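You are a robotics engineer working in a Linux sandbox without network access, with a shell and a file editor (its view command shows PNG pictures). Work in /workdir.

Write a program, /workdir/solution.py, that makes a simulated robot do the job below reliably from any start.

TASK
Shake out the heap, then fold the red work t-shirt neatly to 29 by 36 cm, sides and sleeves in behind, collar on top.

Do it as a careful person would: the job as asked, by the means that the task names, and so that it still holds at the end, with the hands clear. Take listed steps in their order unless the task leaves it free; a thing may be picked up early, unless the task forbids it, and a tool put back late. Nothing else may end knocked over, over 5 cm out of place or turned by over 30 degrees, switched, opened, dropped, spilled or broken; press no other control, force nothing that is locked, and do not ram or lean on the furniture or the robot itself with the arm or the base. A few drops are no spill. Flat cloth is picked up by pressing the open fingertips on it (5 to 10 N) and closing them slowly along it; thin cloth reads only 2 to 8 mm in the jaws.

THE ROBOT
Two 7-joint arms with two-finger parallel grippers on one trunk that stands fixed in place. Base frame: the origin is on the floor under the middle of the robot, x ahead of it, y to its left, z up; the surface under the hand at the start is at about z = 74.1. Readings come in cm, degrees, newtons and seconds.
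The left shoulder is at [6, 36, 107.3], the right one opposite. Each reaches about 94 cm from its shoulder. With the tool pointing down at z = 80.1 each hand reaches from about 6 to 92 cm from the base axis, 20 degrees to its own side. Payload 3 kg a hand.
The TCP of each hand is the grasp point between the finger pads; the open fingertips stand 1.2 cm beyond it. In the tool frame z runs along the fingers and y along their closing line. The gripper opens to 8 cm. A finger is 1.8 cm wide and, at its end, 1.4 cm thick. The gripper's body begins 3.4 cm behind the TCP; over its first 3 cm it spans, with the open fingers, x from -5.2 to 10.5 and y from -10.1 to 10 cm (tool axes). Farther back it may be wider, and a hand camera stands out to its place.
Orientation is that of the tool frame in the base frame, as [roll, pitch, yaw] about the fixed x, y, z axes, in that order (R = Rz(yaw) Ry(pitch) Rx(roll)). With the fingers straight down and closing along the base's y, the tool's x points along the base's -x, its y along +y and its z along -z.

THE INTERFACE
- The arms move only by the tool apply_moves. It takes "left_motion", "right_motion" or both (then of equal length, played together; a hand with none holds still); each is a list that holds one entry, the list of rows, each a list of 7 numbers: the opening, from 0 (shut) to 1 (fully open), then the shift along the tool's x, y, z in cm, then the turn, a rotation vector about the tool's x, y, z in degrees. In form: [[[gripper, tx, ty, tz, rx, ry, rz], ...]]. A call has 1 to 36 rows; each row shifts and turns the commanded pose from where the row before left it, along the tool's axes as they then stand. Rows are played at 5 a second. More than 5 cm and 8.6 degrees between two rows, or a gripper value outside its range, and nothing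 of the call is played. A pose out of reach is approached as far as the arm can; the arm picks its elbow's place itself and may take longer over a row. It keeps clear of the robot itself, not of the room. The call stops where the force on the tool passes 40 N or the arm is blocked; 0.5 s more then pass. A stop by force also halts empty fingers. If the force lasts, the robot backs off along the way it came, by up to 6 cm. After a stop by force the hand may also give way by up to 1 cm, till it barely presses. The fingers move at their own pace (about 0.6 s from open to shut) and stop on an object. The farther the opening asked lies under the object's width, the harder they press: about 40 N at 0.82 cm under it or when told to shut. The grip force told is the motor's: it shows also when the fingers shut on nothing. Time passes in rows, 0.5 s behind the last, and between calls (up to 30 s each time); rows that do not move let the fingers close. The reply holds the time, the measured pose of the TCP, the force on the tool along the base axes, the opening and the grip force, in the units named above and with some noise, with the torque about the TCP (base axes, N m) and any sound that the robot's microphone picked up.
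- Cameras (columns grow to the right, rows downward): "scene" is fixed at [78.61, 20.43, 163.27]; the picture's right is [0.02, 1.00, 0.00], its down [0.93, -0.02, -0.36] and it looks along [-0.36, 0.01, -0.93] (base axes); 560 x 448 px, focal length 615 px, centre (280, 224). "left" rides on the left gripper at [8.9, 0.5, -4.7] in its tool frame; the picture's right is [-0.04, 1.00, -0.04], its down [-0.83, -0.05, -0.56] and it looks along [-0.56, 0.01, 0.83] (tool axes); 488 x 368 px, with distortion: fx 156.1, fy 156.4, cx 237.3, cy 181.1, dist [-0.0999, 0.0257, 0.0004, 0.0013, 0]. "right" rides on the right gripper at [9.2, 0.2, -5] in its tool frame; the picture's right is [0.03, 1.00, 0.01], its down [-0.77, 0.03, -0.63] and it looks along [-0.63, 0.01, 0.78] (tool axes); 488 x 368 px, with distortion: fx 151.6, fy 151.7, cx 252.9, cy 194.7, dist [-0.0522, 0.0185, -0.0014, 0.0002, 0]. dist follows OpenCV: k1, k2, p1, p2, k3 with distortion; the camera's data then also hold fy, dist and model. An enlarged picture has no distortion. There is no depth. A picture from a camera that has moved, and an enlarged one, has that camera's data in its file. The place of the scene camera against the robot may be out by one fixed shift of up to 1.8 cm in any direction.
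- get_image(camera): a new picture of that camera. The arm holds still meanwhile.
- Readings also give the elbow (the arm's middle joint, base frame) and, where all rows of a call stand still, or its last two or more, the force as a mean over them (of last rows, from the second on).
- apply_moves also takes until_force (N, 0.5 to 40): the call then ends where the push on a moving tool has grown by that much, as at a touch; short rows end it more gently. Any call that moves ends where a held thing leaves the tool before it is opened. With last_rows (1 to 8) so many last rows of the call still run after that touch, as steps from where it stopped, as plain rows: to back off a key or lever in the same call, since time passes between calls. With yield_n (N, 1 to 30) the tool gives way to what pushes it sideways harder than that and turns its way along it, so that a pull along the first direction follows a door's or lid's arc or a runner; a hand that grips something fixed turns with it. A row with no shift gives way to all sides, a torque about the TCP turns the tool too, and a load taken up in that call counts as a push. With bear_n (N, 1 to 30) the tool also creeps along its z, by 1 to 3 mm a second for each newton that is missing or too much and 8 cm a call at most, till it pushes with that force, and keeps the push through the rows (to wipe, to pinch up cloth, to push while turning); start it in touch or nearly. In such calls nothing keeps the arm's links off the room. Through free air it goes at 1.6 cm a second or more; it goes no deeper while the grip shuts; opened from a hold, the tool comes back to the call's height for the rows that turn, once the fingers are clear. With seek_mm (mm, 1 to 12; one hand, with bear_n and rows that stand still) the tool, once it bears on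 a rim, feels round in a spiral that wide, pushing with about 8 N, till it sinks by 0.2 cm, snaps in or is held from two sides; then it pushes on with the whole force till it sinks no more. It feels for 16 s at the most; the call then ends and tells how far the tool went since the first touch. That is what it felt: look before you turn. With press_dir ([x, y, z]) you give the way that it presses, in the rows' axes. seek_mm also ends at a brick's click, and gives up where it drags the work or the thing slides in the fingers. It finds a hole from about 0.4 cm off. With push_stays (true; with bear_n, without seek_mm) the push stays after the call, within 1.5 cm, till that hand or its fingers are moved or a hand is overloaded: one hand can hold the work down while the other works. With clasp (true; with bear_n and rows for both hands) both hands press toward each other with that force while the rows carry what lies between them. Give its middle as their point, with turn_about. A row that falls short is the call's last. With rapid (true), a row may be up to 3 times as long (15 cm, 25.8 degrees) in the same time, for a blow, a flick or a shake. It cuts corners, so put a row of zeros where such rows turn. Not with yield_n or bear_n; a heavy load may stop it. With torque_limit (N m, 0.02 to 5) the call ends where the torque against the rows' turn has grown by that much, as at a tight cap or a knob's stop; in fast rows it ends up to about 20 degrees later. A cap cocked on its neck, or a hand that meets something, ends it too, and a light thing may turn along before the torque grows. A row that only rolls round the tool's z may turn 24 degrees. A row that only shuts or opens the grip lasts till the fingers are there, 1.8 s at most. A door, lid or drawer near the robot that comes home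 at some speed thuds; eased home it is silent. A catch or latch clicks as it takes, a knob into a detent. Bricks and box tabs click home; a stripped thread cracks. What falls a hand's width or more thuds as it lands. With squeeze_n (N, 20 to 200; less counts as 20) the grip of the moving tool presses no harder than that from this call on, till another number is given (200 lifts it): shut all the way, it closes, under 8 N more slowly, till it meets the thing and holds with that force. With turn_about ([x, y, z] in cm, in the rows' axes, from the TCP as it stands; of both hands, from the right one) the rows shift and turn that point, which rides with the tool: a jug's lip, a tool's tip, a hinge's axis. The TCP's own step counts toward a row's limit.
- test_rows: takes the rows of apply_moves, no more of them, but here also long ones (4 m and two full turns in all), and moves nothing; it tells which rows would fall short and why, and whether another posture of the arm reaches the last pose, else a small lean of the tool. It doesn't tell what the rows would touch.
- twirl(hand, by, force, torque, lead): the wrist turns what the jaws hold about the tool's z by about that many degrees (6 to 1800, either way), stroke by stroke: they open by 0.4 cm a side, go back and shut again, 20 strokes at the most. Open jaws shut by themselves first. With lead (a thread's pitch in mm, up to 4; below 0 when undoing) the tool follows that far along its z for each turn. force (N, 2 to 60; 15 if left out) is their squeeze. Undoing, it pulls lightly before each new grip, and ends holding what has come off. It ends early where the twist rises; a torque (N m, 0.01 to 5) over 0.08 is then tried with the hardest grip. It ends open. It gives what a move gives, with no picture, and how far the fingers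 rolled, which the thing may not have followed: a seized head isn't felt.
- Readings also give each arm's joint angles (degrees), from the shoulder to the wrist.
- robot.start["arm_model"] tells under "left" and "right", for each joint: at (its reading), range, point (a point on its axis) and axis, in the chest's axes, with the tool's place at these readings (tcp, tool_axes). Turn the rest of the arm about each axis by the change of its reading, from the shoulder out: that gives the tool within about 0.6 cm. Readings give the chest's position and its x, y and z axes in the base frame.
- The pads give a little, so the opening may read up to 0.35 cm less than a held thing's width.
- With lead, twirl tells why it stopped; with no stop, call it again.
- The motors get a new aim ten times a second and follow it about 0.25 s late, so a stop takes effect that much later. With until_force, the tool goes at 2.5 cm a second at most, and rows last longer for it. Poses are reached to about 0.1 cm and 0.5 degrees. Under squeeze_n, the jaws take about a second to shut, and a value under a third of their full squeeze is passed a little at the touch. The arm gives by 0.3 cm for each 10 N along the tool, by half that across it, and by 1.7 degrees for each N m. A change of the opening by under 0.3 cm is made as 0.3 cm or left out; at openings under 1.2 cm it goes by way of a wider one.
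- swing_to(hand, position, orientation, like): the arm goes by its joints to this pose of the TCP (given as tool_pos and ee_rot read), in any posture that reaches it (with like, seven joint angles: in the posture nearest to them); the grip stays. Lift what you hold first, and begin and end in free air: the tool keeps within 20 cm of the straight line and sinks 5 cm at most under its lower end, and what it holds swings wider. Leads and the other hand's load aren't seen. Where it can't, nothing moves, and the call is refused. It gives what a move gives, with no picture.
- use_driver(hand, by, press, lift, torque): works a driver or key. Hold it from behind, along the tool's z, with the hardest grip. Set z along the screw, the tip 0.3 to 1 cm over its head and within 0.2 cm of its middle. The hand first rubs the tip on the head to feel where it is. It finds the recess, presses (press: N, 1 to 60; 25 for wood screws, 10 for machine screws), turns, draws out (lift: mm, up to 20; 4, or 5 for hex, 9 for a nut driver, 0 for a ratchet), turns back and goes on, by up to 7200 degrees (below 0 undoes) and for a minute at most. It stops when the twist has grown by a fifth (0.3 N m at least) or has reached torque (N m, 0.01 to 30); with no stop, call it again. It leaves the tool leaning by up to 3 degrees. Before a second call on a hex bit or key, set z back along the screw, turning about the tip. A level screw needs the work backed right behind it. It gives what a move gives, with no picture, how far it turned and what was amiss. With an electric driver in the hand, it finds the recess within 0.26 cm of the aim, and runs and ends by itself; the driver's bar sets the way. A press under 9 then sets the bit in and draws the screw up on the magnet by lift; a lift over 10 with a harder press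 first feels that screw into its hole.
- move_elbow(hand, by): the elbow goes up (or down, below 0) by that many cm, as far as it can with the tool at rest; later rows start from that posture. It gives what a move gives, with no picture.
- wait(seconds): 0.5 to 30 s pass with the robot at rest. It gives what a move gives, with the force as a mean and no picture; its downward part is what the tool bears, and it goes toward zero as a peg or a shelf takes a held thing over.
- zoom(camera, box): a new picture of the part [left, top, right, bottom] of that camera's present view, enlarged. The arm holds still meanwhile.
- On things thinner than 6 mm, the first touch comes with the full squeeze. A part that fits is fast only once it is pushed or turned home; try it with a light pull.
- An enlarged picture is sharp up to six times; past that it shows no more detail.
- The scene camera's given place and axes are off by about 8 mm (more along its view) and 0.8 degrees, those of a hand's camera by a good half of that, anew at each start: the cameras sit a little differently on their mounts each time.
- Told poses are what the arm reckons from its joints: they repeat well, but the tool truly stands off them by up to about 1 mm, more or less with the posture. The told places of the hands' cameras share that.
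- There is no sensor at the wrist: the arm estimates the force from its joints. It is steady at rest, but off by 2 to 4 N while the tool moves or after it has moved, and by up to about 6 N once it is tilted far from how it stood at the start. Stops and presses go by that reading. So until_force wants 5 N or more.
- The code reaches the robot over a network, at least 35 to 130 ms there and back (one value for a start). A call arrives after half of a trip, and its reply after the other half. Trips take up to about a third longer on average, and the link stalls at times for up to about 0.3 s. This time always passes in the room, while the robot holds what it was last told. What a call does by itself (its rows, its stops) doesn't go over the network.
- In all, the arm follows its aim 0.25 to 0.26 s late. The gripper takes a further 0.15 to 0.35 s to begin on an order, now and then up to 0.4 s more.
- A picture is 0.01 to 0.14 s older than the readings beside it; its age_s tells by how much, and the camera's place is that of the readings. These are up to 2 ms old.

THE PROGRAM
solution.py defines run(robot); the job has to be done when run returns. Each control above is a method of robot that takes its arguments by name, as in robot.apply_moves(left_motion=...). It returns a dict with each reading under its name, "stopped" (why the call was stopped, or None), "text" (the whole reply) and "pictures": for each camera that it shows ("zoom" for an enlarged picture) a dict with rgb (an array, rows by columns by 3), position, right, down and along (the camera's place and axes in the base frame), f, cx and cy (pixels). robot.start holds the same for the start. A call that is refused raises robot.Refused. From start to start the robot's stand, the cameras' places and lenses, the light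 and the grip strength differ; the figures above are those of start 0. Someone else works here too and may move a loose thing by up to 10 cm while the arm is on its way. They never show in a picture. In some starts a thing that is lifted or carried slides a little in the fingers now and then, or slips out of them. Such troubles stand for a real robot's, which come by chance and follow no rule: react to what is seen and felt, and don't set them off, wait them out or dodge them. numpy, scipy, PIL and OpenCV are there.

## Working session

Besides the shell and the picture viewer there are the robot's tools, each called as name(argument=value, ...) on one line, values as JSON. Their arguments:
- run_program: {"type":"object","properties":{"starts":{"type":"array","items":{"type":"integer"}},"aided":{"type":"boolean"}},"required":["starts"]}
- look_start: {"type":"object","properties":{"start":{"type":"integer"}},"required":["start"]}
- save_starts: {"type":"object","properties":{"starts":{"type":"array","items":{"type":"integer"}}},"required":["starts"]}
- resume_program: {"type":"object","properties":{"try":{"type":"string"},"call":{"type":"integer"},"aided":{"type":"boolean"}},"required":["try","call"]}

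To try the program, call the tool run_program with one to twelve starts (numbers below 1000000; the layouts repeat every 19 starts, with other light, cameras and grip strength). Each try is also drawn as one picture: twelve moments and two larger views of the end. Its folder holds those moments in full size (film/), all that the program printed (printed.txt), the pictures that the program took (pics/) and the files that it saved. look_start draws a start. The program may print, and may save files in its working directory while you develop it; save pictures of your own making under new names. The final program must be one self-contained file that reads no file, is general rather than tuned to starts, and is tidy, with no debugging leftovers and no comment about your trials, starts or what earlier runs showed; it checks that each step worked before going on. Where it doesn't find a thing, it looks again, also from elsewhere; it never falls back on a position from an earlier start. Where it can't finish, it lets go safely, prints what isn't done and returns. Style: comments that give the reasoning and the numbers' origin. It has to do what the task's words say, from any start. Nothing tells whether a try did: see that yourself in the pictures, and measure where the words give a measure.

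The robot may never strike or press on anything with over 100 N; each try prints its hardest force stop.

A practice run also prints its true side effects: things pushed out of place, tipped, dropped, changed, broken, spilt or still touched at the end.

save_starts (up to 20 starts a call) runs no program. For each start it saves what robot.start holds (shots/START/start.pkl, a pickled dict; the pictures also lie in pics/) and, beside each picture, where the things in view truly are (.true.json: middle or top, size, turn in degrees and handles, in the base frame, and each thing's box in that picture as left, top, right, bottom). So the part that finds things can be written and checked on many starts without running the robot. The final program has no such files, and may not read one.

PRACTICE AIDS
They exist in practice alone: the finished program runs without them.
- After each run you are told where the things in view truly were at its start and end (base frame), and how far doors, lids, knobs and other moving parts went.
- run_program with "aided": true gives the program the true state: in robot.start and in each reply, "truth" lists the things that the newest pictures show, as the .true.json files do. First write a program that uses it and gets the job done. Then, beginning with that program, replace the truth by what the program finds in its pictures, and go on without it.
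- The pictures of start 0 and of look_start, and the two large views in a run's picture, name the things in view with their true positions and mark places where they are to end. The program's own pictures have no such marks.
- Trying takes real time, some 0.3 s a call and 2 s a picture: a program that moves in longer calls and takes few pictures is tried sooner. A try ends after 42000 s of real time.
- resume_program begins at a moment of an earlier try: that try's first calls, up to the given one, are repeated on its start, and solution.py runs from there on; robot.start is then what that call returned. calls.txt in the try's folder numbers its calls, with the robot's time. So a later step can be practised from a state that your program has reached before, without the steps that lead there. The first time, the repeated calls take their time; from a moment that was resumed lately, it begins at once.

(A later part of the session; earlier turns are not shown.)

View /workdir/view/a.png

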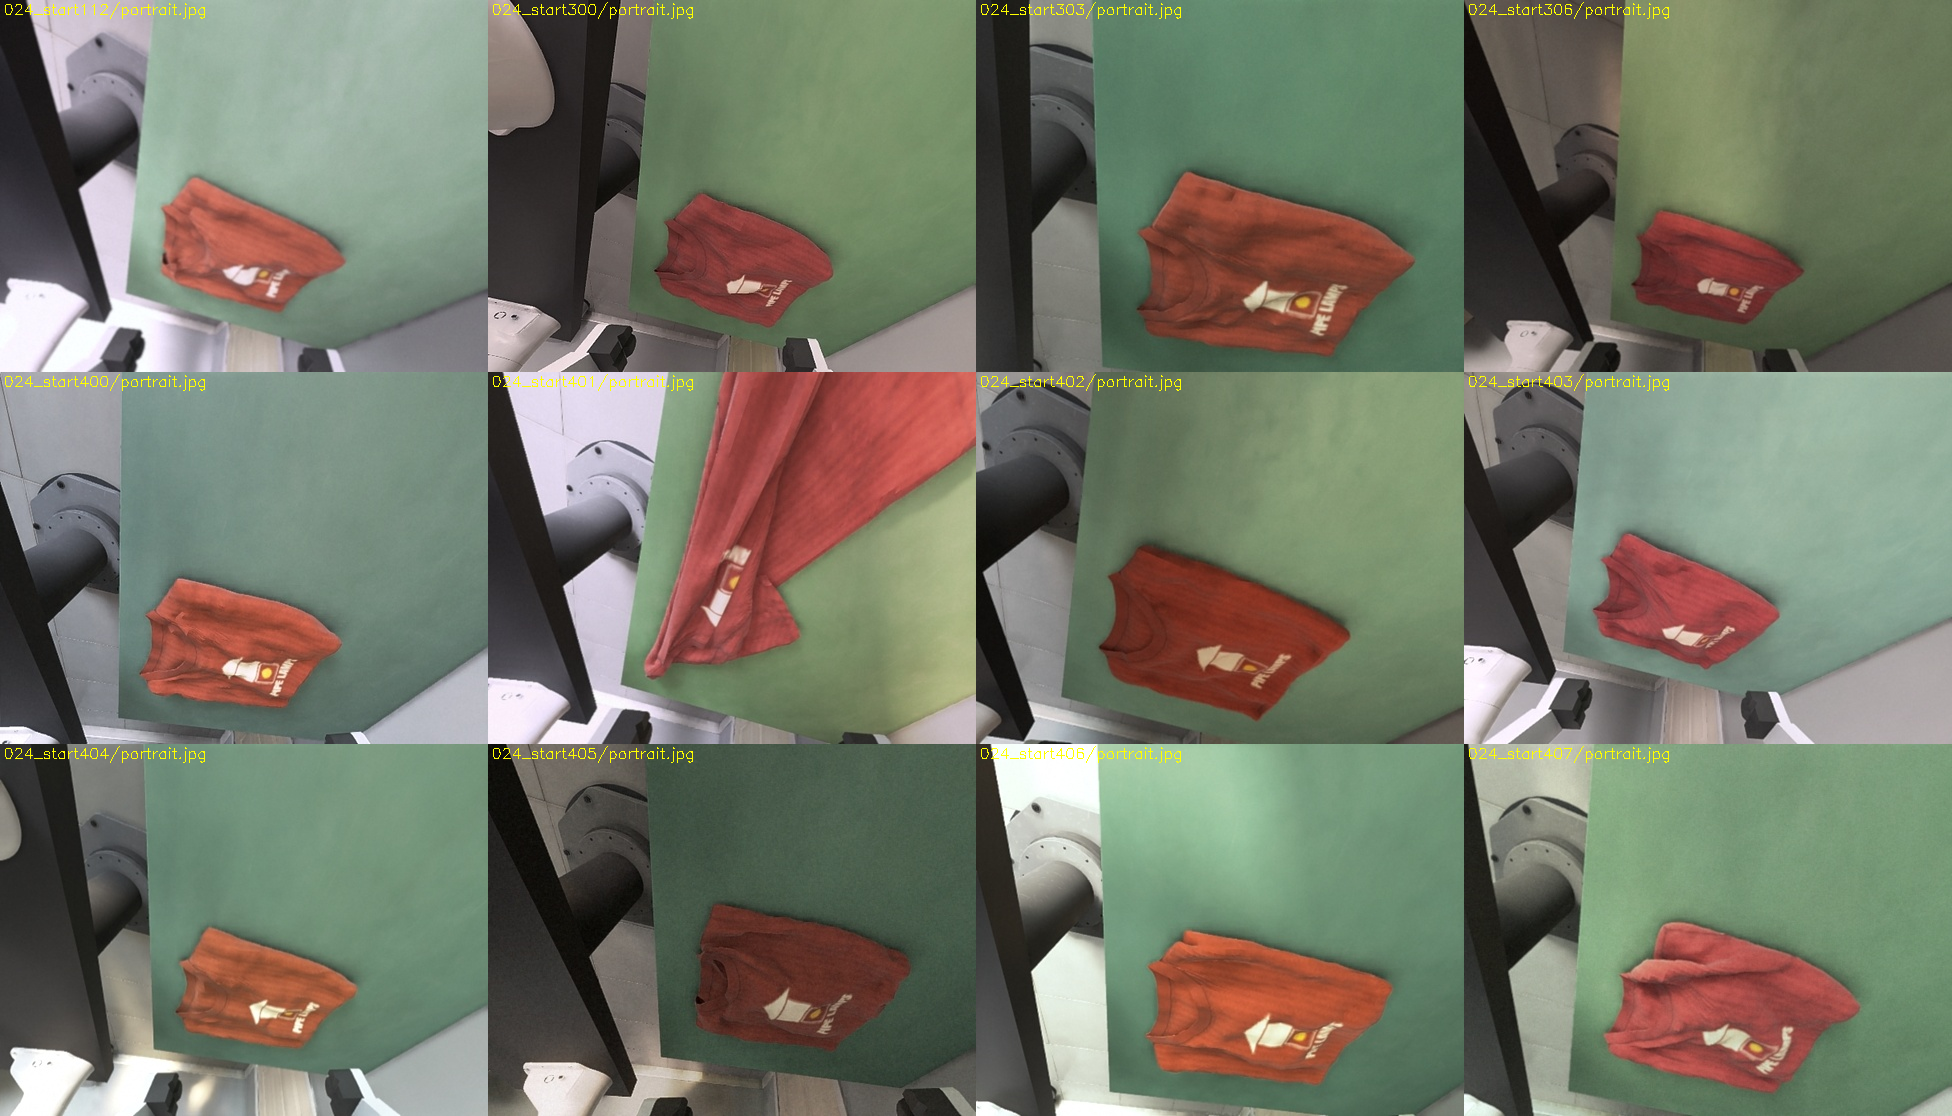

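```bash
cd /workdir && ls && wc -l src/*.py solution.py && cat src/d_job.py
```

```text
__pycache__
build.sh
exp
pics
runs
shots
solution.py
src
start0
tools
view
   291 src/a_core.py
   175 src/b_eyes.py
   150 src/c_shirt.py
   541 src/d_job.py
    83 src/z_debug.py
  1136 solution.py
  2376 total


# ---------------------------------------------------------------- where to pinch
# A grip is a point on the table and the heading of the pleat that the fingers gather there.

def tip(view, direction, inset=3.0):
    """The grip on the cloth's outermost point toward a heading: so far in that both fingertips find cloth."""
    if view.area == 0:
        raise Mishap("no cloth is in view")
    end = view.points[np.argmax(view.points @ along(direction))]
    inward = unit(view.points[np.linalg.norm(view.points - end, axis=1) < 7].mean(0) - end)
    return end + inset * inward, heading(inward)


def side_grips(view, layout, side):
    """Grips on one side of the shirt, the right hand's on the hem's corner and the left hand's on the
    shoulder; held by these, it hangs open like a flag. None if either is hidden."""
    corner = layout.place([side * HEM[0], 0])
    shoulder = [side * 22.0, np.interp(22.0, *zip(NECK, SLEEVE)) - 2.8]     # over the side seam, just inside the edge
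    twin = layout.to_pattern(layout.mirror(layout.spread(shoulder)))        # what the crease lays on the same spot
    shoulder = layout.place(shoulder)
    # A corner at the crease is the shirt's right end; one across from the crease is its back right corner.
    # It is taken as near to its point as will hold: what lies outside the pinch ends up turned over.
    right = tip(view, -45 if layout.beyond(corner) > 20 else -90, inset=2.5)
    if (np.linalg.norm(right[0] - corner) > 16 or layout.beyond(shoulder) < 15
            or PATTERN_GRID.at(PATTERN_DEPTH, twin)[0] > -1.5 or view.grid.at(view.depth, shoulder)[0] < -3):
        return None
    rim = view.grid.points(np.abs(view.depth - 2.5) < 0.2)                  # half a pinch inside the outline
    left = rim[np.argmin(np.linalg.norm(rim - shoulder, axis=1))]
    line = left - right[0]                                                  # 56 cm long in the pattern
    if not (40 < np.linalg.norm(line) < 70 and 20 < heading(line) < 130):   # else the arms would cross
        return None
    return {"left": (left, heading(line)), "right": (right[0], heading(line) if layout.beyond(corner) > 20 else right[1])}


def line_grips(view, point, yaw):
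    """Grips on both ends of a fold line across the cloth; its heading points to the left hand's end."""
    line = point + np.arange(-100, 100, 0.1)[:, None] * along(yaw)
    line = line[(view.grid.at(view.depth, line) > 2.2) & (line.min(1) > 2)]     # on the cloth, and on the table
    if len(line) < 300:
        raise Mishap("the fold line crosses less than 30 cm of cloth")
    return {"left": (line[-1], yaw), "right": (line[0], yaw)}


def span(points):
    """How far apart the hands' points lie, seen from above."""
    return float(np.linalg.norm(np.subtract(points["left"], points["right"])[:2]))


def crowded(points):
    """Whether the hands are so nearly one behind the other that the arms are in each other's way:
    a gripper is 20 cm wide, and wants some room."""
    return len(points) == 2 and points["left"][1] - points["right"][1] < 28


# ---------------------------------------------------------------- handling cloth

PINCH = 5.0         # opening for a pinch: it gathers a pleat half as high, about the length of the pads
HOLDING = 0.08      # least gap that tells of cloth in the jaws: empty they read 0, with thin cloth 0.2 to 0.8
BOTH_HALVES = 0.41  # the gap grows by 0.12 for each ply in the pleat: two read about 0.35, three 0.47
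RAPID = 14.5        # cm a row for shakes; the interface allows 15
LOW = TIP + 1.0     # height of the TCP when cloth is put down: the fingertips stay 1 cm off the table
HOMES = {"left": (26, 62), "right": (22, 22)}       # in easy reach; what falls from there stays on the table


class Hands:
    """Pinching, carrying, laying down and letting go of cloth."""

    def __init__(self, arms):
        self.arms = arms
        self.used = set()       # the hands that have reached for cloth since they were last seen empty

    def yaws(self):
        return {hand: heading(self.arms.axes(hand)[:, 1]) - 90 for hand in HANDS}

    def places(self):
        return {hand: self.arms.position(hand)[:2] for hand in HANDS}

    def grip_axes(self, hand, point, yaw, least_lean=0):
        """Tool axes for a grip, or None if it is off the table or out of reach. Far out the tool has to lean,
        by 20 degrees at most so that its camera clears the table, and last of all to turn outward."""
        out = self.arms.outward(hand, point)
        for lean, share in ((0, 1), (5, 1), (10, 1), (15, 1), (20, 1), (20, 0.6), (20, 0.3), (20, 0)):
            axes = tool(out + share * wrap(yaw - out, 180), max(lean, least_lean))
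            if min(point) > 0.5 and self.arms.spare_reach(hand, [*point, TIP], axes) > 0:
                return axes
        return None

    def can_pinch(self, grips):
        return all(self.grip_axes(hand, *grips[hand]) is not None for hand in grips)

    def carry(self, hand, point, yaw=None, least_lean=0):
        """The pose in which a hand holds cloth at a point. From about the shoulder's height up, and far out,
        the tool leans outward: that keeps the wrist within its range and adds to the reach."""
        out = self.arms.outward(hand, point)
        yaw = out if yaw is None else yaw
        for lean in np.arange(max(np.clip(point[2] - 28, 0, 75), least_lean), 91, 5):
            if self.arms.spare_reach(hand, point, tool(yaw, lean, out)) > 1.5:
                break
        return dict(at=np.array(point, float), axes=tool(yaw, lean, out), lean=lean)

    def holding(self, points, yaws=None, **pace):
        """A waypoint that holds cloth at a point for each hand named."""
        return {**{hand: self.carry(hand, points[hand], yaws and yaws[hand]) for hand in points}, **pace}

    def farthest(self, hand, start, ahead, distance, height):
        """The point so far ahead of a start, or the last one before it that is in reach and over the table."""
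        for out in np.arange(distance, -0.1, -0.5):
            point = [*(start + out * ahead), height]
            if point[0] >= 2 and self.arms.spare_reach(hand, point, self.carry(hand, point)["axes"]) > 1:
                break
        return point

    def stations(self, points):
        """Places near the points where a swing may begin or end: 18 cm or more above the table,
        with each arm clear of the other, and neither folded up nor stretched."""
        stations = {}
        for hand, point in points.items():
            shoulder = self.arms.shoulder(hand)[:2]
            out = point[:2] - shoulder + [0, {"left": 14, "right": -22}[hand] if crowded(points) else 0]
            stations[hand] = np.array([*(shoulder + np.clip(np.linalg.norm(out), 40, 72) * unit(out)), max(point[2], 18)])
        return stations

    def pinch(self, grips):
        """Brings each hand named above its grip, and takes the cloth there."""
        points = {hand: grips[hand][0] for hand in grips}
        # Close behind the left hand, the right one leans its wrist out from under the left forearm.
        leans = {"left": 0, "right": 20 if crowded(points) and span(points) < 32 else 0}
        axes = {hand: self.grip_axes(hand, *grips[hand], leans[hand]) for hand in grips}
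        if any(axes[hand] is None for hand in grips):
            raise Mishap("a place to pinch is out of reach")
        self.used.update(grips)
        stations = self.stations({hand: [*points[hand], 22] for hand in grips})
        for hand in sorted(grips, reverse=True):        # the right hand first: the left arm may come above it
            self.arms.swing(hand, stations[hand], axes[hand])
        self.gather(points, axes, approach=9)           # a heap's height

    def pinch_again(self, hand, point):
        """Smooths out the pleat that a hand has just gathered, by opening on it, and gathers a new one close by."""
        self.arms.play(*({hand: dict(opening=gap)} for gap in (1.8, 3.4, PINCH)))
        self.gather({hand: point}, {hand: self.arms.aim(hand)[1]}, approach=3)      # the other arm is just above

    def gather(self, points, axes, approach):
        """Comes straight down over the last `approach` cm, presses the open fingertips on the cloth
        and closes them slowly along it."""
        arms = self.arms
        # Heights of the TCP at which the fingertips, 1.8 cm wide, just touch the table.
        floor = {hand: TIP * abs(axes[hand][2, 2]) + 0.9 * abs(axes[hand][2, 0]) for hand in points}

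        def above(hand, distance, **more):
            return dict(at=np.array([*points[hand], floor[hand]]) - distance * axes[hand][:, 2], **more)

        def clearance(hand):
            return arms.position(hand)[2] - floor[hand]

        arms.move({hand: above(hand, approach, opening=PINCH) for hand in points})
        arms.play({hand: above(hand, 0.9) for hand in points})
        # The arm gives 0.3 cm for 10 N, so aiming at the table presses flat cloth with about 7 N.
        # Where thicker cloth ends the call early, each hand goes on by that much give at most.
        if arms.play({hand: above(hand, 0.03) for hand in points}, step=0.3, until_force=9):
            arms.play({hand: above(hand, max(clearance(hand) - 0.35, 0.03)) for hand in points})
        # Fingers must not scrape along the bare table: where no cloth holds them off it, they hover.
        bare = [hand for hand in points if clearance(hand) < 0.11]
        if bare:
            log("  BARE", bare)
            arms.play({hand: above(hand, 0.18) for hand in bare})
        if arms.play(*({hand: dict(opening=gap) for hand in points} for gap in (3.4, 1.8, 0))):
            # A stop by force halts the fingers: ease off, and give them 0.8 s to shut.
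            arms.play({hand: dict(at=arms.position(hand) + [0, 0, 0.1], opening=0) for hand in points}, {"rows": 4})
        self.check_hold(points)

    def check_hold(self, hands):
        for hand in hands:
            if self.arms.gap(hand) < HOLDING:
                raise Mishap(f"the {hand} hand holds no cloth")

    def release(self, hands):
        """Opens the fingers and lifts them clear. They open fully only on the way up, so as not to push the cloth."""
        arms = self.arms

        def back(distance, opening):
            return {hand: dict(at=arms.position(hand) - distance * arms.axes(hand)[:, 2], opening=opening)
                    for hand in hands}

        arms.play({hand: dict(opening=3.5) for hand in hands})
        stations = self.stations({hand: arms.position(hand) for hand in hands})
        arms.play(back(2.5, 3.5), back(4, JAW), back(5, JAW),
                  {**{hand: dict(at=stations[hand]) for hand in hands}, "step": 8})

    @staticmethod
    def shake(pose):
        """Waypoints for two quick jerks down and up again; each pauses for a row, or its corner would be cut."""
        return [{**{hand: dict(at=pose[hand]["at"] - [0, 0, drop]) for hand in HANDS if hand in pose}, "step": RAPID}
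                for drop in (12, 12, 0, 0, 12, 12, 0, 0)]

    def hang(self, depth, longest, middle, yaws=None):
        """Lifts cloth that hangs `depth` from both hands so high that a shake clears the table, draws its top edge
        taut (to `longest` at most) and shakes it. Returns how far apart the hands then are."""
        arms = self.arms
        width = span(self.places()) - 2         # slack on the way up, while the tools lean

        def pose(height, **pace):
            points = {"left": [22, middle + width / 2, height], "right": [22, middle - width / 2, height]}
            return self.holding(points, yaws, **pace)

        arms.move({hand: dict(at=arms.position(hand) - 4 * arms.axes(hand)[:, 2]) for hand in HANDS},
                  pose(30, step=7), pose(depth + 14, step=9))
        self.check_hold(HANDS)
        # 6 N is about the least pull that the arms can feel; by then they have gone 1.5 cm too far.
        pull = np.array([0, max(longest - width, 2) / 2, 0])
        arms.play({"left": dict(at=arms.aim("left")[0] + pull), "right": dict(at=arms.aim("right")[0] - pull)},
                  step=0.5, until_force=6)
        self.check_hold(HANDS)
        log("  TAUT", round(width, 1), round(span(self.places()), 1))
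        width = max(width, span(self.places()) - 1.5)
        arms.move(pose(depth + 14), *self.shake(pose(depth + 14)))
        return width

    def fling(self, ends, ahead, depth, yaws=None):
        """Lays down what hangs `depth` from both hands, and lets go of it at the ends. The hands swing it ahead and
        drop for two rows, a third of its period, so that its lower edge lands at the far end of the swing.
        Then they come back and down at about 45 degrees, which pays the cloth out flat."""
        top, throw = 1.16 * depth, depth + 1.5
        back = np.linspace((throw - 3.5, top - 13), (4, 5), round(depth / 9) + 1)
        path = [(throw, top, 9), (throw - 1.5, top - 5.5, RAPID), *((*point, RAPID) for point in back), (0, LOW, 3)]
        waypoints = []
        for out, height, step in path:
            # A tool rights itself by 18 degrees a row at most: more would add rows and spoil the timing.
            waypoints.append({"step": step, **{
                hand: self.carry(hand, self.farthest(hand, ends[hand], ahead, out, height), yaws and yaws[hand],
                                 waypoints[-1][hand]["lean"] - 18 if waypoints else 0) for hand in HANDS}})
            log("    LAY", *(np.append(waypoints[-1][hand]["at"], waypoints[-1][hand]["lean"]) for hand in HANDS))
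        self.arms.move(*waypoints)
        self.check_hold(HANDS)
        self.release(HANDS)

    def let_go(self):
        """Lowers whatever the hands hold onto the table, opens them and takes each to its own side."""
        arms = self.arms
        holders = [hand for hand in HANDS if HOLDING < arms.gap(hand) < 2.5 and arms.position(hand)[2] > 8]
        if any(arms.position(hand)[2] > 30 for hand in holders):
            arms.play(self.holding({hand: [*HOMES[hand], arms.position(hand)[2]] for hand in holders}),
                      self.holding({hand: [*HOMES[hand], 8] for hand in holders}), step=7)
        elif holders:
            arms.play(self.holding({hand: [*arms.position(hand)[:2], 8] for hand in holders}, self.yaws()))
        if self.used:
            self.release(self.used)
            arms.play(self.holding({hand: [*HOMES[hand], 35] for hand in self.used}), step=7)


# ---------------------------------------------------------------- the job

WIDTH, LENGTH = 29.0, 36.0
SLACK = 0.6         # what the pinches leave in the first side's fold, till the second fold draws it out
MOST_STEPS = 60     # the job takes 6 or 7 steps if each works at once; the rest is for doing them again
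LOOSE, SPREAD, HALVED, HALF_TUCKED, FOLDED = "loose", "spread out", "folded in half", "folded but for one side", "folded"
< truncated lines 277-307 >
...ands.shake(pose))
        raise Mishap(f"cloth stays on the {hand} hand's fingers")

    def park(self):
        """Takes the right hand out of the way, to where its camera sees what hangs from the left one."""
        frame, place = self.arms.frame, [40, -52, 112]
        if np.linalg.norm(frame.to_base(self.arms.position("right")) - place) > 2:
            self.arms.swing("right", frame.from_base(place), frame.axes.T @ tool(80, 62))

    def lookouts(self, places):
        """Takes the left camera to one place after another. From 65 cm up it sees the table's whole depth;
        the tool leans because the camera is mounted at a slant."""
        self.park()
        for place in places:
            self.arms.swing("left", [*place, 65], tool(180, 22, 0))
            yield place

    def look(self):
        for hand in sorted(self.hands.used):
            self.shed(hand)
        for _ in self.lookouts([(31, 48), (20, 25), (20, 75)]):
            view = self.eyes.top_view()
            if view.area > LEAST_AREA:
                return view
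        raise Mishap("the shirt is not to be seen on the table")

    def find_table(self):
        """Sets the table's axes: its edges by sight, and its height by a touch well clear of the heap."""
        arms = self.arms
        arms.frame = Frame([0, 0, NOMINAL_TOP], 0.0)
        if not any(self.eyes.survey() for _ in self.lookouts([(60, 27), (52, 5), (52, 50)])):
            raise Mishap("no table with a red heap on it is in view")
        view = self.eyes.top_view()
        spot = max([(16, 80), (12, 30)], key=lambda spot: -view.grid.at(view.depth, spot)[0])
        arms.swing("left", [*spot, 22], tool(0))
        arms.move({"left": dict(at=[*spot, TIP + 2.3], opening=JAW)})       # the told height is good to about 1 cm
        touched = arms.play({"left": dict(at=[*spot, TIP - 2.7])}, step=0.14, until_force=6)
        height = arms.position("left")[2] - TIP
        arms.move({"left": dict(at=[*spot, 22])})
        if not touched or height > 2:
            raise Mishap("the table was not felt where it should be")
        arms.frame.origin[2] += height
        # From above the front right corner, the mount's error shifts the edges another way with each turn of the hand.
        sightings = [self.eyes.edge_rays() for _ in self.lookouts([(31, 48)])]
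        for yaw in (180, -90, 0):
            arms.swing("left", [13, 19, 25], tool(yaw))
            sightings.append(self.eyes.edge_rays())
        if not self.eyes.calibrate(sightings):
            print("The table's edges are unclear: going on with the camera's mount as told.")
        self.table_known = True
        log("TABLE", np.round(arms.frame.origin, 2).tolist(), heading(arms.frame.axes[:, 0]), self.eyes.deep, self.eyes.clutter)

    def loose_grip(self, view):
        """Where to pick the shirt up for a shake. A heap is taken by its sharpest tip, which is likely a corner.
        A shirt that was shaken before is taken by its right end, which hung lowest and so is a corner for sure;
        every fourth time in a row by its far end instead, lest the same tangle come back for ever."""
        grips = sorted((tip(view, direction) for direction in range(0, 360, 10)),
                       key=lambda grip: np.sum(np.linalg.norm(view.points - grip[0], axis=1) < 9))
        if view.area > 1000:        # twice a heap's
            grips.insert(0, tip(view, 0 if self.shakes % 4 == 3 else -90))
        grips = [grip for grip in grips if self.hands.can_pinch({"left": grip})]
        if not grips:
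            raise Mishap("no part of the shirt is in reach")
        return grips[9 * self.mishaps % len(grips)]         # after a mishap, somewhere else

    def side(self, view):
        """Grips for both hands on one side of the shirt, or None if no side lies open and in reach."""
        if view.area < 0.42 * PATTERN_AREA:         # with a single crease it covers about half its area
            return None
        for layout in fit_layouts(view):
            log("  FIT", layout.parameters, "size", round(layout.size, 3), "misfit", round(layout.misfit, 2))
            for side in (1, -1):
                grips = side_grips(view, layout, side)
                if grips and self.hands.can_pinch(grips):
                    mark(view, layout.place(resample(PATTERN, 0.5)), (255, 255, 0), line=True)
                    mark(view, [g[0] for g in grips.values()])
                    return grips
        return None

    def rope(self, grip):
        """Shakes the shirt from one pinch of the left hand, so that it hangs as a rope, and lays that along the
        table with its tail to the right. The hand keeps hold. Returns whether it fell out to its full length."""
        arms, hands = self.arms, self.hands
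        log("ACT rope")
        hands.pinch({"left": grip})
        top = np.array([24.0, 34.0, DIAGONAL + 12])         # clear of the table through the shakes
        pose = hands.holding({"left": top}, step=10)
        start = arms.position("left")
        arms.move({"left": dict(at=start + [0, 0, 4])},
                  hands.holding({"left": [*(0.4 * start + 0.6 * top)[:2], 45]}, step=10), pose, *hands.shake(pose))
        hands.check_hold(["left"])
        length = np.clip(self.eyes.hanging_length(), 35, DIAGONAL)
        log("  HANG", top, "L", round(length, 1))
        # Held anywhere near a corner, it hangs 60 cm or more. A shorter rope is thick, and is laid farther in.
        full = length > 58
        lane, tail = 16 if full else 26, 20
        # Slowly to 20 cm from the table's right edge: should it slip there, it still falls on the table.
        # Then down to the left, and 8 cm farther than it is long, which draws the tail out straight.
        arms.move(hands.holding({"left": [lane + 2, tail, length + 5]}, step=4),
                  hands.holding({"left": [lane - 1, tail + length + 8, 3]}, step=8))
        hands.check_hold(["left"])
        return full

    def shake_out(self, view):
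        """Ropes the shirt, takes the rope's tail as well and lays the shirt out between the two. As a rule they
        are a sleeve and the opposite corner of the hem, and it then lies flat but for a crease between them."""
        arms, hands, grip = self.arms, self.hands, self.loose_grip(view)
        self.stage, self.shakes, self.spreads = LOOSE, self.shakes + 1, 0
        if not self.rope(grip):
            hands.release(["left"])
            self.rope(tip(self.look(), -90))
        log("ACT stretch")
        arms.swing("right", [14, 16, 42], tool(45))         # above the tail, to see it
        hands.pinch({"right": tip(self.eyes.top_view("right", Grid((-12, -12), (60, 80))), -90)})
        depth = 48      # of the other sleeve below the diagonal
        width = hands.hang(depth, DIAGONAL + 2, middle=42)
        left = min(12 + width, self.eyes.clutter[1] - 6)
        hands.fling({"left": np.array([7.0, left]), "right": np.array([7.0, left - width])}, along(0), depth)

    def spread(self, grips):
        """Lifts the shirt by one side, shakes it and lays it out with that side along the table's front edge and
        the collar to the left. It comes to lie on its other face."""
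        arms, hands = self.arms, self.hands
        log("ACT spread")
        hands.pinch(grips)
        self.stage, self.shakes, self.spreads = LOOSE, 0, self.spreads + 1
        depth = HEM[0] + SLEEVE[0] - 2.3        # from the grips to the other sleeve's tip
        width = hands.hang(depth, 62, middle=42)
        # The far side, 43 cm on, has to stay within the 79.5 cm that a hand reaches along the table.
        near = {hand: np.clip(arms.shoulder(hand)[0] + 79.5 - 43, 2, 4.5) for hand in HANDS}
        hands.fling({"left": np.array([near["left"], 9 + width]), "right": np.array([near["right"], 9])}, along(0), depth)
        self.stage = SPREAD

    def fold_in_half(self, view, flat):
        """Lifts the shirt by both ends of the line across its middle, turns it by a quarter and lays it down
        from the front: the hem's half comes to lie underneath, the collar on top and toward the robot."""
        hands = self.hands
        log("ACT half_fold")
        share = 1 - (LENGTH + 0.5) / NECK[1]        # the round crease takes up half a cm
        grips = line_grips(view, (flat.hem + share * flat.length) * along(flat.heading), flat.heading - 90)
        mark(view, [g[0] for g in grips.values()])
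        hands.pinch(grips)
        self.stage = LOOSE
        yaws = {hand: yaw + 90 - grips[hand][1] for hand, yaw in hands.yaws().items()}      # the pleats turn along
        middle = 30     # there both hands reach both sides, and the sleeves are still on the table
        width = hands.hang(LENGTH, span(hands.places()) + 4, middle, yaws)
        ends = {"left": np.array([LENGTH + 3, middle + width / 2]), "right": np.array([LENGTH + 3, middle - width / 2])}
        hands.fling(ends, along(180), LENGTH, yaws)
        self.stage = HALVED

    def tuck(self, packet, side):
        """Folds the left (1) or right (-1) side in behind, sleeve and all: the hands lift its fold line till the
        flap hangs free over the shirt, and lay it back outward, so that the flap lands first and is covered."""
        arms, hands = self.arms, self.hands
        log("ACT tuck", side)
        # The round fold puts the finished edge about 1.3 cm outside the pinched line.
        # The second fold is measured from the first, which makes up for any error in that.
        across = (WIDTH / 2 if side == 1 else WIDTH - packet.sides[1] - SLACK) - 1.3
        # One hand is at the crease, the other well short of the hem (32 cm on), so that both take both halves.
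        # A sleeve that hardly sticks out lies on the body, up to 26 cm on; caught in the pinch, it couldn't fall open.
        distances = {"left": 3.0, "right": 24.5 if packet.sides[side] > HEM[0] + 3 else 27.5}
        points = {hand: packet.origin + [side * across, distances[hand]] @ packet.axes for hand in HANDS}
        hands.pinch({hand: (points[hand], packet.heading - 180) for hand in HANDS})
        for shift in ([0.6, -1.2], [-0.6, -1.2]):
            if arms.gap("right") < BOTH_HALVES:         # the hem's corner would drop out and lie askew
                log("  AGAIN", arms.gap("right"))
                hands.pinch_again("right", points["right"] + shift @ packet.axes)
        points = hands.places()
        self.stage = LOOSE
        yaw = hands.yaws()["left"]

        def pose(inward, height, **pace):
            left, right = ([*(points[hand] + [-side * inward, taut] @ packet.axes), height + TIP]
                           for hand, taut in zip(HANDS, (-0.5, 0.5)))
            return {"left": hands.carry("left", left, yaw), "right": dict(at=right), **pace}

        # The sleeve hangs 23 cm. Up and down just steeper than 45 degrees, the rest of the shirt is not dragged;
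        # the pause at the top lets the flap's swing die down.
        arms.move(pose(1.5, 4), pose(19, 23), pose(23, 24.5, step=2), {"rows": 3},
                  *(pose(*point, step=3) for point in ((17, 17), (9.5, 11), (3.5, 5.5), (0, 1.8))))
        hands.check_hold(HANDS)
        hands.release(HANDS)
        self.stage = HALF_TUCKED if side == 1 else FOLDED

    def in_order(self, packet):
        """Whether the folds so far are right."""
        off, left, right = self.off, packet.sides[1], packet.sides[-1]
        if self.stage == HALVED:
            shape = min(left, right) > WIDTH / 2 + 4        # there is a flap to tuck on each side
        elif self.stage == HALF_TUCKED:
            shape = abs(left + SLACK - WIDTH / 2) < 1.5 * off * WIDTH
        else:
            # The sloping shoulders and the neck leave 7 percent of the rectangle empty. A tip that shows by 2 cm
            # dents the outline by over 1 cm; that is worth a fresh start as long as there are steps left for two.
            shape = (abs(packet.width - WIDTH) < off * WIDTH and abs(left - right) / 2 < 1.5 * off * WIDTH
                     and packet.fill > 0.93 - off and (packet.dent < 1.05 or self.steps > MOST_STEPS - 18))
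        return shape and abs(packet.length - LENGTH) < off * LENGTH

    def step(self):
        """Looks at the shirt and does what comes next. Returns the finished packet, or None if more is to do."""
        self.steps += 1
        if not self.table_known:
            self.find_table()
        view = self.look()
        if self.mishaps >= 3:       # a step that keeps failing is given up for a fresh shake
            return self.shake_out(view)
        if self.stage in (HALVED, HALF_TUCKED, FOLDED):
            packet = Packet(view)
            if view.face_up and self.in_order(packet):
                return packet if self.stage == FOLDED else self.tuck(packet, 1 if self.stage == HALVED else -1)
            print(f"Starting again: {self.stage}, the shirt is not neat ({packet.width:.1f} by {packet.length:.1f} cm).")
            return self.shake_out(view)
        # Each lay takes out wrinkles, but its pinches shift the front against the back: more than three do harm.
        grips = self.side(view) if self.spreads < (2 if view.face_up else 3) else None
        if self.stage == SPREAD and view.face_up and view.area > 0.7 * PATTERN_AREA:
            flat = Flat(view)
            # With no further lay to come, 5 percent more will do: a shirt of a smaller size lacks that much area.
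            if flat.is_smooth(self.off if grips else self.off + 0.05):
                return self.fold_in_half(view, flat)
        return self.spread(grips) if grips else self.shake_out(view)

    def recover(self):
        """Lets go after a mishap."""
        self.mishaps += 1
        try:
            self.hands.let_go()
        except Mishap as trouble:
            print(f"While letting go: {trouble}.")

    def stand_clear(self):
        """Takes the left hand from above the shirt to its own side, where it was at the start."""
        start, frame = self.arms.robot.start, self.arms.frame
        try:
            self.arms.swing("left", frame.from_base(start["left_tool_pos"]),
                            frame.axes.T @ turn("xyz", start["left_ee_rot"]))
        except Mishap as trouble:
            print(f"While standing clear: {trouble}.")


def run(robot):
    job, packet = Job(robot), None
    while not packet and job.steps < MOST_STEPS and job.mishaps < 8:
        try:
            packet = job.step()
            job.mishaps = 0
        except Mishap as trouble:
            log("MISHAP", trouble)
            print(f"Letting go and looking again: {trouble}.")
            job.recover()
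    portrait(job)
    job.stand_clear()
    if packet:
        print(f"The shirt is folded, collar on top, to {packet.width:.1f} by {packet.length:.1f} cm.")
    else:
        print(f"Not done: the shirt is not neatly folded to {WIDTH:.0f} by {LENGTH:.0f} cm. It is left {job.stage}.")
```

```bash
cd /workdir && cat src/a_core.py
```

```text
"""Shakes out a heaped t-shirt and folds it to 29 by 36 cm, sides and sleeves behind, collar on top.

1. Shake out. The left hand lifts the heap by one tip and shakes it; the right hand takes the end that
   hung lowest, and the shirt is shaken between both and laid down.
2. Spread. A pattern of the shirt is fitted to its outline. It is lifted by the hem's corner and the
   shoulder of one side, shaken and laid flat, till it lies smooth with the print on its chest up.
3. Fold. Cloth that is lifted along a line hangs folded there, and can be laid down with either part
   underneath. So the hem's half goes behind, and then each side with its sleeve, while the front stays
   on top: the finished packet needs no turning over.

Lengths are in cm and angles in degrees.
"""
import cv2
import numpy as np
from scipy import ndimage, optimize
from scipy.spatial.transform import Rotation

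HANDS = ("left", "right")
SHOULDER = {"left": np.array([6.0, 36.0, 107.3]), "right": np.array([6.0, -36.0, 107.3])}
NOMINAL_TOP = 74.1      # told height of the table; the true one is felt at the start
TIP = 1.2               # the fingertips stand this far beyond the TCP
JAW = 8.0               # full opening
PX = 4.0                # pixels per cm in the top views


class Mishap(Exception):
    """A step went wrong: the hands let go, and a new look decides how to go on."""


# ---------------------------------------------------------------- geometry

def turn(axis, degrees):
    return Rotation.from_euler(axis, degrees, degrees=True).as_matrix()


def unit(v):
    return np.asarray(v, float) / max(np.linalg.norm(v), 1e-9)


def heading(v):
    return float(np.degrees(np.arctan2(v[1], v[0])))


def along(degrees):
    return np.array([np.cos(np.radians(degrees)), np.sin(np.radians(degrees))])


def wrap(degrees, period=360.0):
    return (degrees + period / 2) % period - period / 2


def tool(yaw=0.0, lean=0.0, toward=None):
    """Tool axes: fingers down, closing across the heading `yaw`, the camera behind them,
    and then the fingertips swung out by `lean` toward a heading (`yaw` if none is given)."""
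    toward = yaw if toward is None else toward
    return turn("z", toward) @ turn("y", -lean) @ turn("z", yaw - toward) @ np.diag([-1.0, 1.0, -1.0])


class Frame:
    """Axes of the table: origin at the front right corner of its top, x into its depth,
    y along its front edge to the left, z up. All planning is done in these axes."""

    def __init__(self, origin, yaw):
        self.origin, self.axes = np.array(origin, float), turn("z", yaw)

    def to_base(self, p):
        return np.asarray(p, float) @ self.axes.T + self.origin

    def from_base(self, p):
        return (np.asarray(p, float) - self.origin) @ self.axes


# ---------------------------------------------------------------- pictures

CAMERA_AXES = ("right", "down", "along")


def camera_axes(camera):
    return np.stack([camera[key] for key in CAMERA_AXES])


def corrected(camera, error):
    """A camera's data, moved by an error of its mount: a shift and a turn, both in its own axes."""
    axes = camera_axes(camera)
    return {**camera, "position": camera["position"] + error[:3] @ axes,
            **dict(zip(CAMERA_AXES, turn("xyz", error[3:]).T @ axes))}


def project(camera, points):
    """Pixels of base-frame points; points that the lens can't show land outside the picture."""
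    d = np.asarray(points, float) - camera["position"]
    depth = np.maximum(d @ camera["along"], 1e-3)
    x, y = d @ camera["right"] / depth, d @ camera["down"] / depth
    r2 = np.minimum(x * x + y * y, 9.0)
    k1, k2, p1, p2, k3 = (0,) * 5 if camera.get("dist") is None else camera["dist"]
    radial = 1 + k1 * r2 + k2 * r2 ** 2 + k3 * r2 ** 3
    x, y = (x * radial + 2 * p1 * x * y + p2 * (r2 + 2 * x * x),
            y * radial + p1 * (r2 + 2 * y * y) + 2 * p2 * x * y)
    pixels = np.stack([camera["cx"] + camera["f"] * x - 0.5,
                       camera["cy"] + camera.get("fy", camera["f"]) * y - 0.5], -1)
    pixels[r2 >= 9.0] = -100
    return pixels


def sample(picture, points):
    """The picture's colours at a grid of base-frame points, and which of them it shows."""
    pixels = project(picture, points).astype(np.float32)
    rows, columns = picture["rgb"].shape[:2]
    seen = (pixels >= 0).all(-1) & (pixels[..., 0] <= columns - 1) & (pixels[..., 1] <= rows - 1)
    rgb = cv2.remap(np.ascontiguousarray(picture["rgb"]), pixels[..., 0], pixels[..., 1], cv2.INTER_LINEAR,
                    borderMode=cv2.BORDER_REPLICATE)
    return rgb, seen


def chroma(rgb):
    """Redness and greenness as log ratios: shade drops out, and a colour cast is a mere offset."""
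    log = np.log(cv2.GaussianBlur(rgb.astype(np.float32), (0, 0), 0.8) + 4.0)
    return np.stack([log[..., 0] - log[..., 1], log[..., 1] - (log[..., 0] + log[..., 2]) / 2], -1)


def disc(radius_cm):
    size = 2 * int(round(radius_cm * PX)) + 1
    return cv2.getStructuringElement(cv2.MORPH_ELLIPSE, (size, size))


def morph(mask, operation, radius_cm):
    return cv2.morphologyEx(mask.astype(np.uint8), operation, disc(radius_cm)) > 0


def signed_distance(mask):
    """Distance to the mask's outline in cm: above 0 inside, below 0 outside."""
    return np.where(mask, ndimage.distance_transform_edt(mask) - 0.5, 0.5 - ndimage.distance_transform_edt(~mask)) / PX


def largest(mask, weight=None):
    """The connected part of a mask with the most pixels (or the most weight)."""
    labels, count = ndimage.label(mask)
    if count == 0:
        return mask
    sums = ndimage.sum(mask if weight is None else weight, labels, np.arange(1, count + 1))
    return labels == 1 + np.argmax(sums)


class Grid:
    """A raster over a plane, PX cells to the cm: rows along the first axis, columns along the second."""

    def __init__(self, low, high):
        self.low = np.array(low, float)
        self.x, self.y = np.meshgrid(*(np.arange(a, b, 1 / PX) for a, b in zip(low, high)), indexing="ij")
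        self.shape = self.x.shape

    def level(self, z):
        return np.stack([self.x, self.y, np.full(self.shape, float(z))], -1)

    def points(self, mask):
        return np.argwhere(mask) / PX + self.low

    def at(self, image, points):
        cells = (np.asarray(points, float).reshape(-1, 2) - self.low) * PX
        return ndimage.map_coordinates(image, cells.T, output=float, order=1, mode="nearest")

    def outline(self, mask):
        contours, _ = cv2.findContours(mask.astype(np.uint8), cv2.RETR_EXTERNAL, cv2.CHAIN_APPROX_NONE)
        return max(contours, key=len)[:, 0, ::-1] / PX + self.low

    def fill(self, polygon):
        cells = np.round((np.asarray(polygon) - self.low)[:, ::-1] * PX).astype(np.int32)
        return cv2.fillPoly(np.zeros(self.shape, np.uint8), [cells], 1) > 0


# ---------------------------------------------------------------- arms

class Arms:
    """Moves the hands through poses given in the table's axes."""

    def __init__(self, robot):
        self.robot, self.state = robot, robot.start
        self.frame = Frame([0, 0, NOMINAL_TOP], 0.0)
        self.opening = {hand: JAW for hand in HANDS}
        self.aims = {}      # commanded poses in the base frame, where known: rows count from these

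    def call(self, name, **arguments):
        try:
            reply = getattr(self.robot, name)(**arguments)
        except self.robot.Refused as refusal:
            raise Mishap(f"{name} was refused ({refusal})") from refusal
        self.state = {**self.state, **reply}        # a one-handed call tells of that hand alone
        return reply

    def position(self, hand):
        return self.frame.from_base(self.state[hand + "_tool_pos"])

    def axes(self, hand):
        return self.frame.axes.T @ turn("xyz", self.state[hand + "_ee_rot"])

    def aim(self, hand):
        """The pose that the hand is told to hold. After a stop, that is the measured one."""
        if hand not in self.aims:
            return self.position(hand), self.axes(hand)
        return self.frame.from_base(self.aims[hand][0]), self.frame.axes.T @ self.aims[hand][1]

    def gap(self, hand):
        return self.state[hand + "_finger_gap"]

    def shoulder(self, hand):
        return self.frame.from_base(SHOULDER[hand])

    def outward(self, hand, point):
        """Heading from the hand's shoulder to a point."""
        return heading(np.asarray(point)[:2] - self.shoulder(hand)[:2])

    def spare_reach(self, hand, point, axes):
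        """How many cm the arm has left at a pose. From arm_model: the wrist lies 20.7 cm behind the
        TCP and 8.8 cm to the side, and 71.9 cm from the shoulder when the arm is quite straight."""
        d = np.asarray(point) - 20.7 * axes[:, 2] - self.shoulder(hand)
        axial = d @ axes[:, 2]
        return 70.0 - np.hypot(axial, np.linalg.norm(d - axial * axes[:, 2]) - 8.8)

    def track(self, waypoints, step):
        """One pose a row for each hand named. A waypoint maps a hand to a dict with any of
        at, axes and opening; it may also set its own step (cm a row) and least number of rows."""
        now = {hand: dict(zip(("at", "axes"), self.aim(hand)), opening=self.opening[hand])
               for hand in HANDS if any(hand in waypoint for waypoint in waypoints)}
        poses = {hand: [] for hand in now}
        for waypoint in waypoints:
            goal = {hand: {**now[hand], **waypoint.get(hand, {})} for hand in now}
            shift = {hand: np.asarray(goal[hand]["at"], float) - now[hand]["at"] for hand in now}
            spin = {hand: Rotation.from_matrix(now[hand]["axes"].T @ goal[hand]["axes"]).as_rotvec() for hand in now}
            # The interface allows 8.6 degrees for each 5 cm of a row: a radian weighs as 34 cm.
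            length = max(max(np.linalg.norm(shift[hand]), 34 * np.linalg.norm(spin[hand])) for hand in now)
            count = max(waypoint.get("rows", 1), int(np.ceil(length / waypoint.get("step", step))))
            for hand in now:
                poses[hand] += [(now[hand]["at"] + shift[hand] * k / count,
                                 now[hand]["axes"] @ Rotation.from_rotvec(spin[hand] * k / count).as_matrix(),
                                 goal[hand]["opening"]) for k in range(1, count + 1)]
            now = goal
        return poses

    def rows(self, hand, poses):
        (at, axes), rows = self.aim(hand), []
        for next_at, next_axes, opening in poses:
            spin = Rotation.from_matrix(axes.T @ next_axes).as_rotvec(degrees=True)
            rows.append(np.round([opening / JAW, *(axes.T @ (next_at - at)), *spin], 4).tolist())
            at, axes = next_at, next_axes
        return rows

    def play(self, *waypoints, step=4.8, **options):
        """Plays the waypoints, 36 rows a call. Returns why they ended early, or None."""
        poses = self.track(waypoints, step)
        for first in range(0, len(next(iter(poses.values()))), 36):
            part = {hand: poses[hand][first:first + 36] for hand in poses}
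            rows = {hand: self.rows(hand, part[hand]) for hand in part}
            table = np.concatenate(list(rows.values()))
            rapid = (np.linalg.norm(table[:, 1:4], axis=1).max() > 4.99
                     or np.linalg.norm(table[:, 4:], axis=1).max() > 8.55)
            reply = self.call("apply_moves", **{hand + "_motion": [rows[hand]] for hand in rows},
                              **options, **({"rapid": True} if rapid else {}))
            # A row out of reach ends a two-handed call without a stop.
            short = any(np.linalg.norm(part[hand][-1][0] - self.position(hand)) > (3 if rapid else 1.5) for hand in part)
            for hand in part:
                at, axes, self.opening[hand] = part[hand][-1]
                self.aims[hand] = self.frame.to_base(at), self.frame.axes @ axes
                if short or reply["stopped"]:
                    del self.aims[hand]
            if short or reply["stopped"]:
                return reply["stopped"] or "a hand fell short of its aim"
        return None

    def move(self, *waypoints, **options):
        """Plays waypoints that have to be reached."""
        why = self.play(*waypoints, **options)
        if why:
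            raise Mishap(why)

    def swing(self, hand, at, axes):
        """Takes an empty hand to a pose by its joints, into the plain elbow-up posture.
        That also undoes whatever the elbow has drifted to during earlier rows."""
        at, axes = self.frame.to_base(at), self.frame.axes @ axes
        outward = heading(at - SHOULDER[hand])
        sign = -1 if hand == "left" else 1          # the arms are mirror images
        roll = wrap(-sign * (heading(axes[:, 1]) - 90 - outward) + 45) - 45     # its range is -209 to 119
        # The search for a way is a random one, so a refusal is worth another try.
        for _ in range(4):
            try:
                self.call("swing_to", hand=hand, position=at.tolist(), like=[sign * outward, 0, 0, 110, 0, 60, roll],
                          orientation=Rotation.from_matrix(axes).as_euler("xyz", degrees=True).tolist())
            except Mishap:
                continue
            self.aims[hand] = at, axes
            return
        raise Mishap(f"the {hand} arm finds no way")
```

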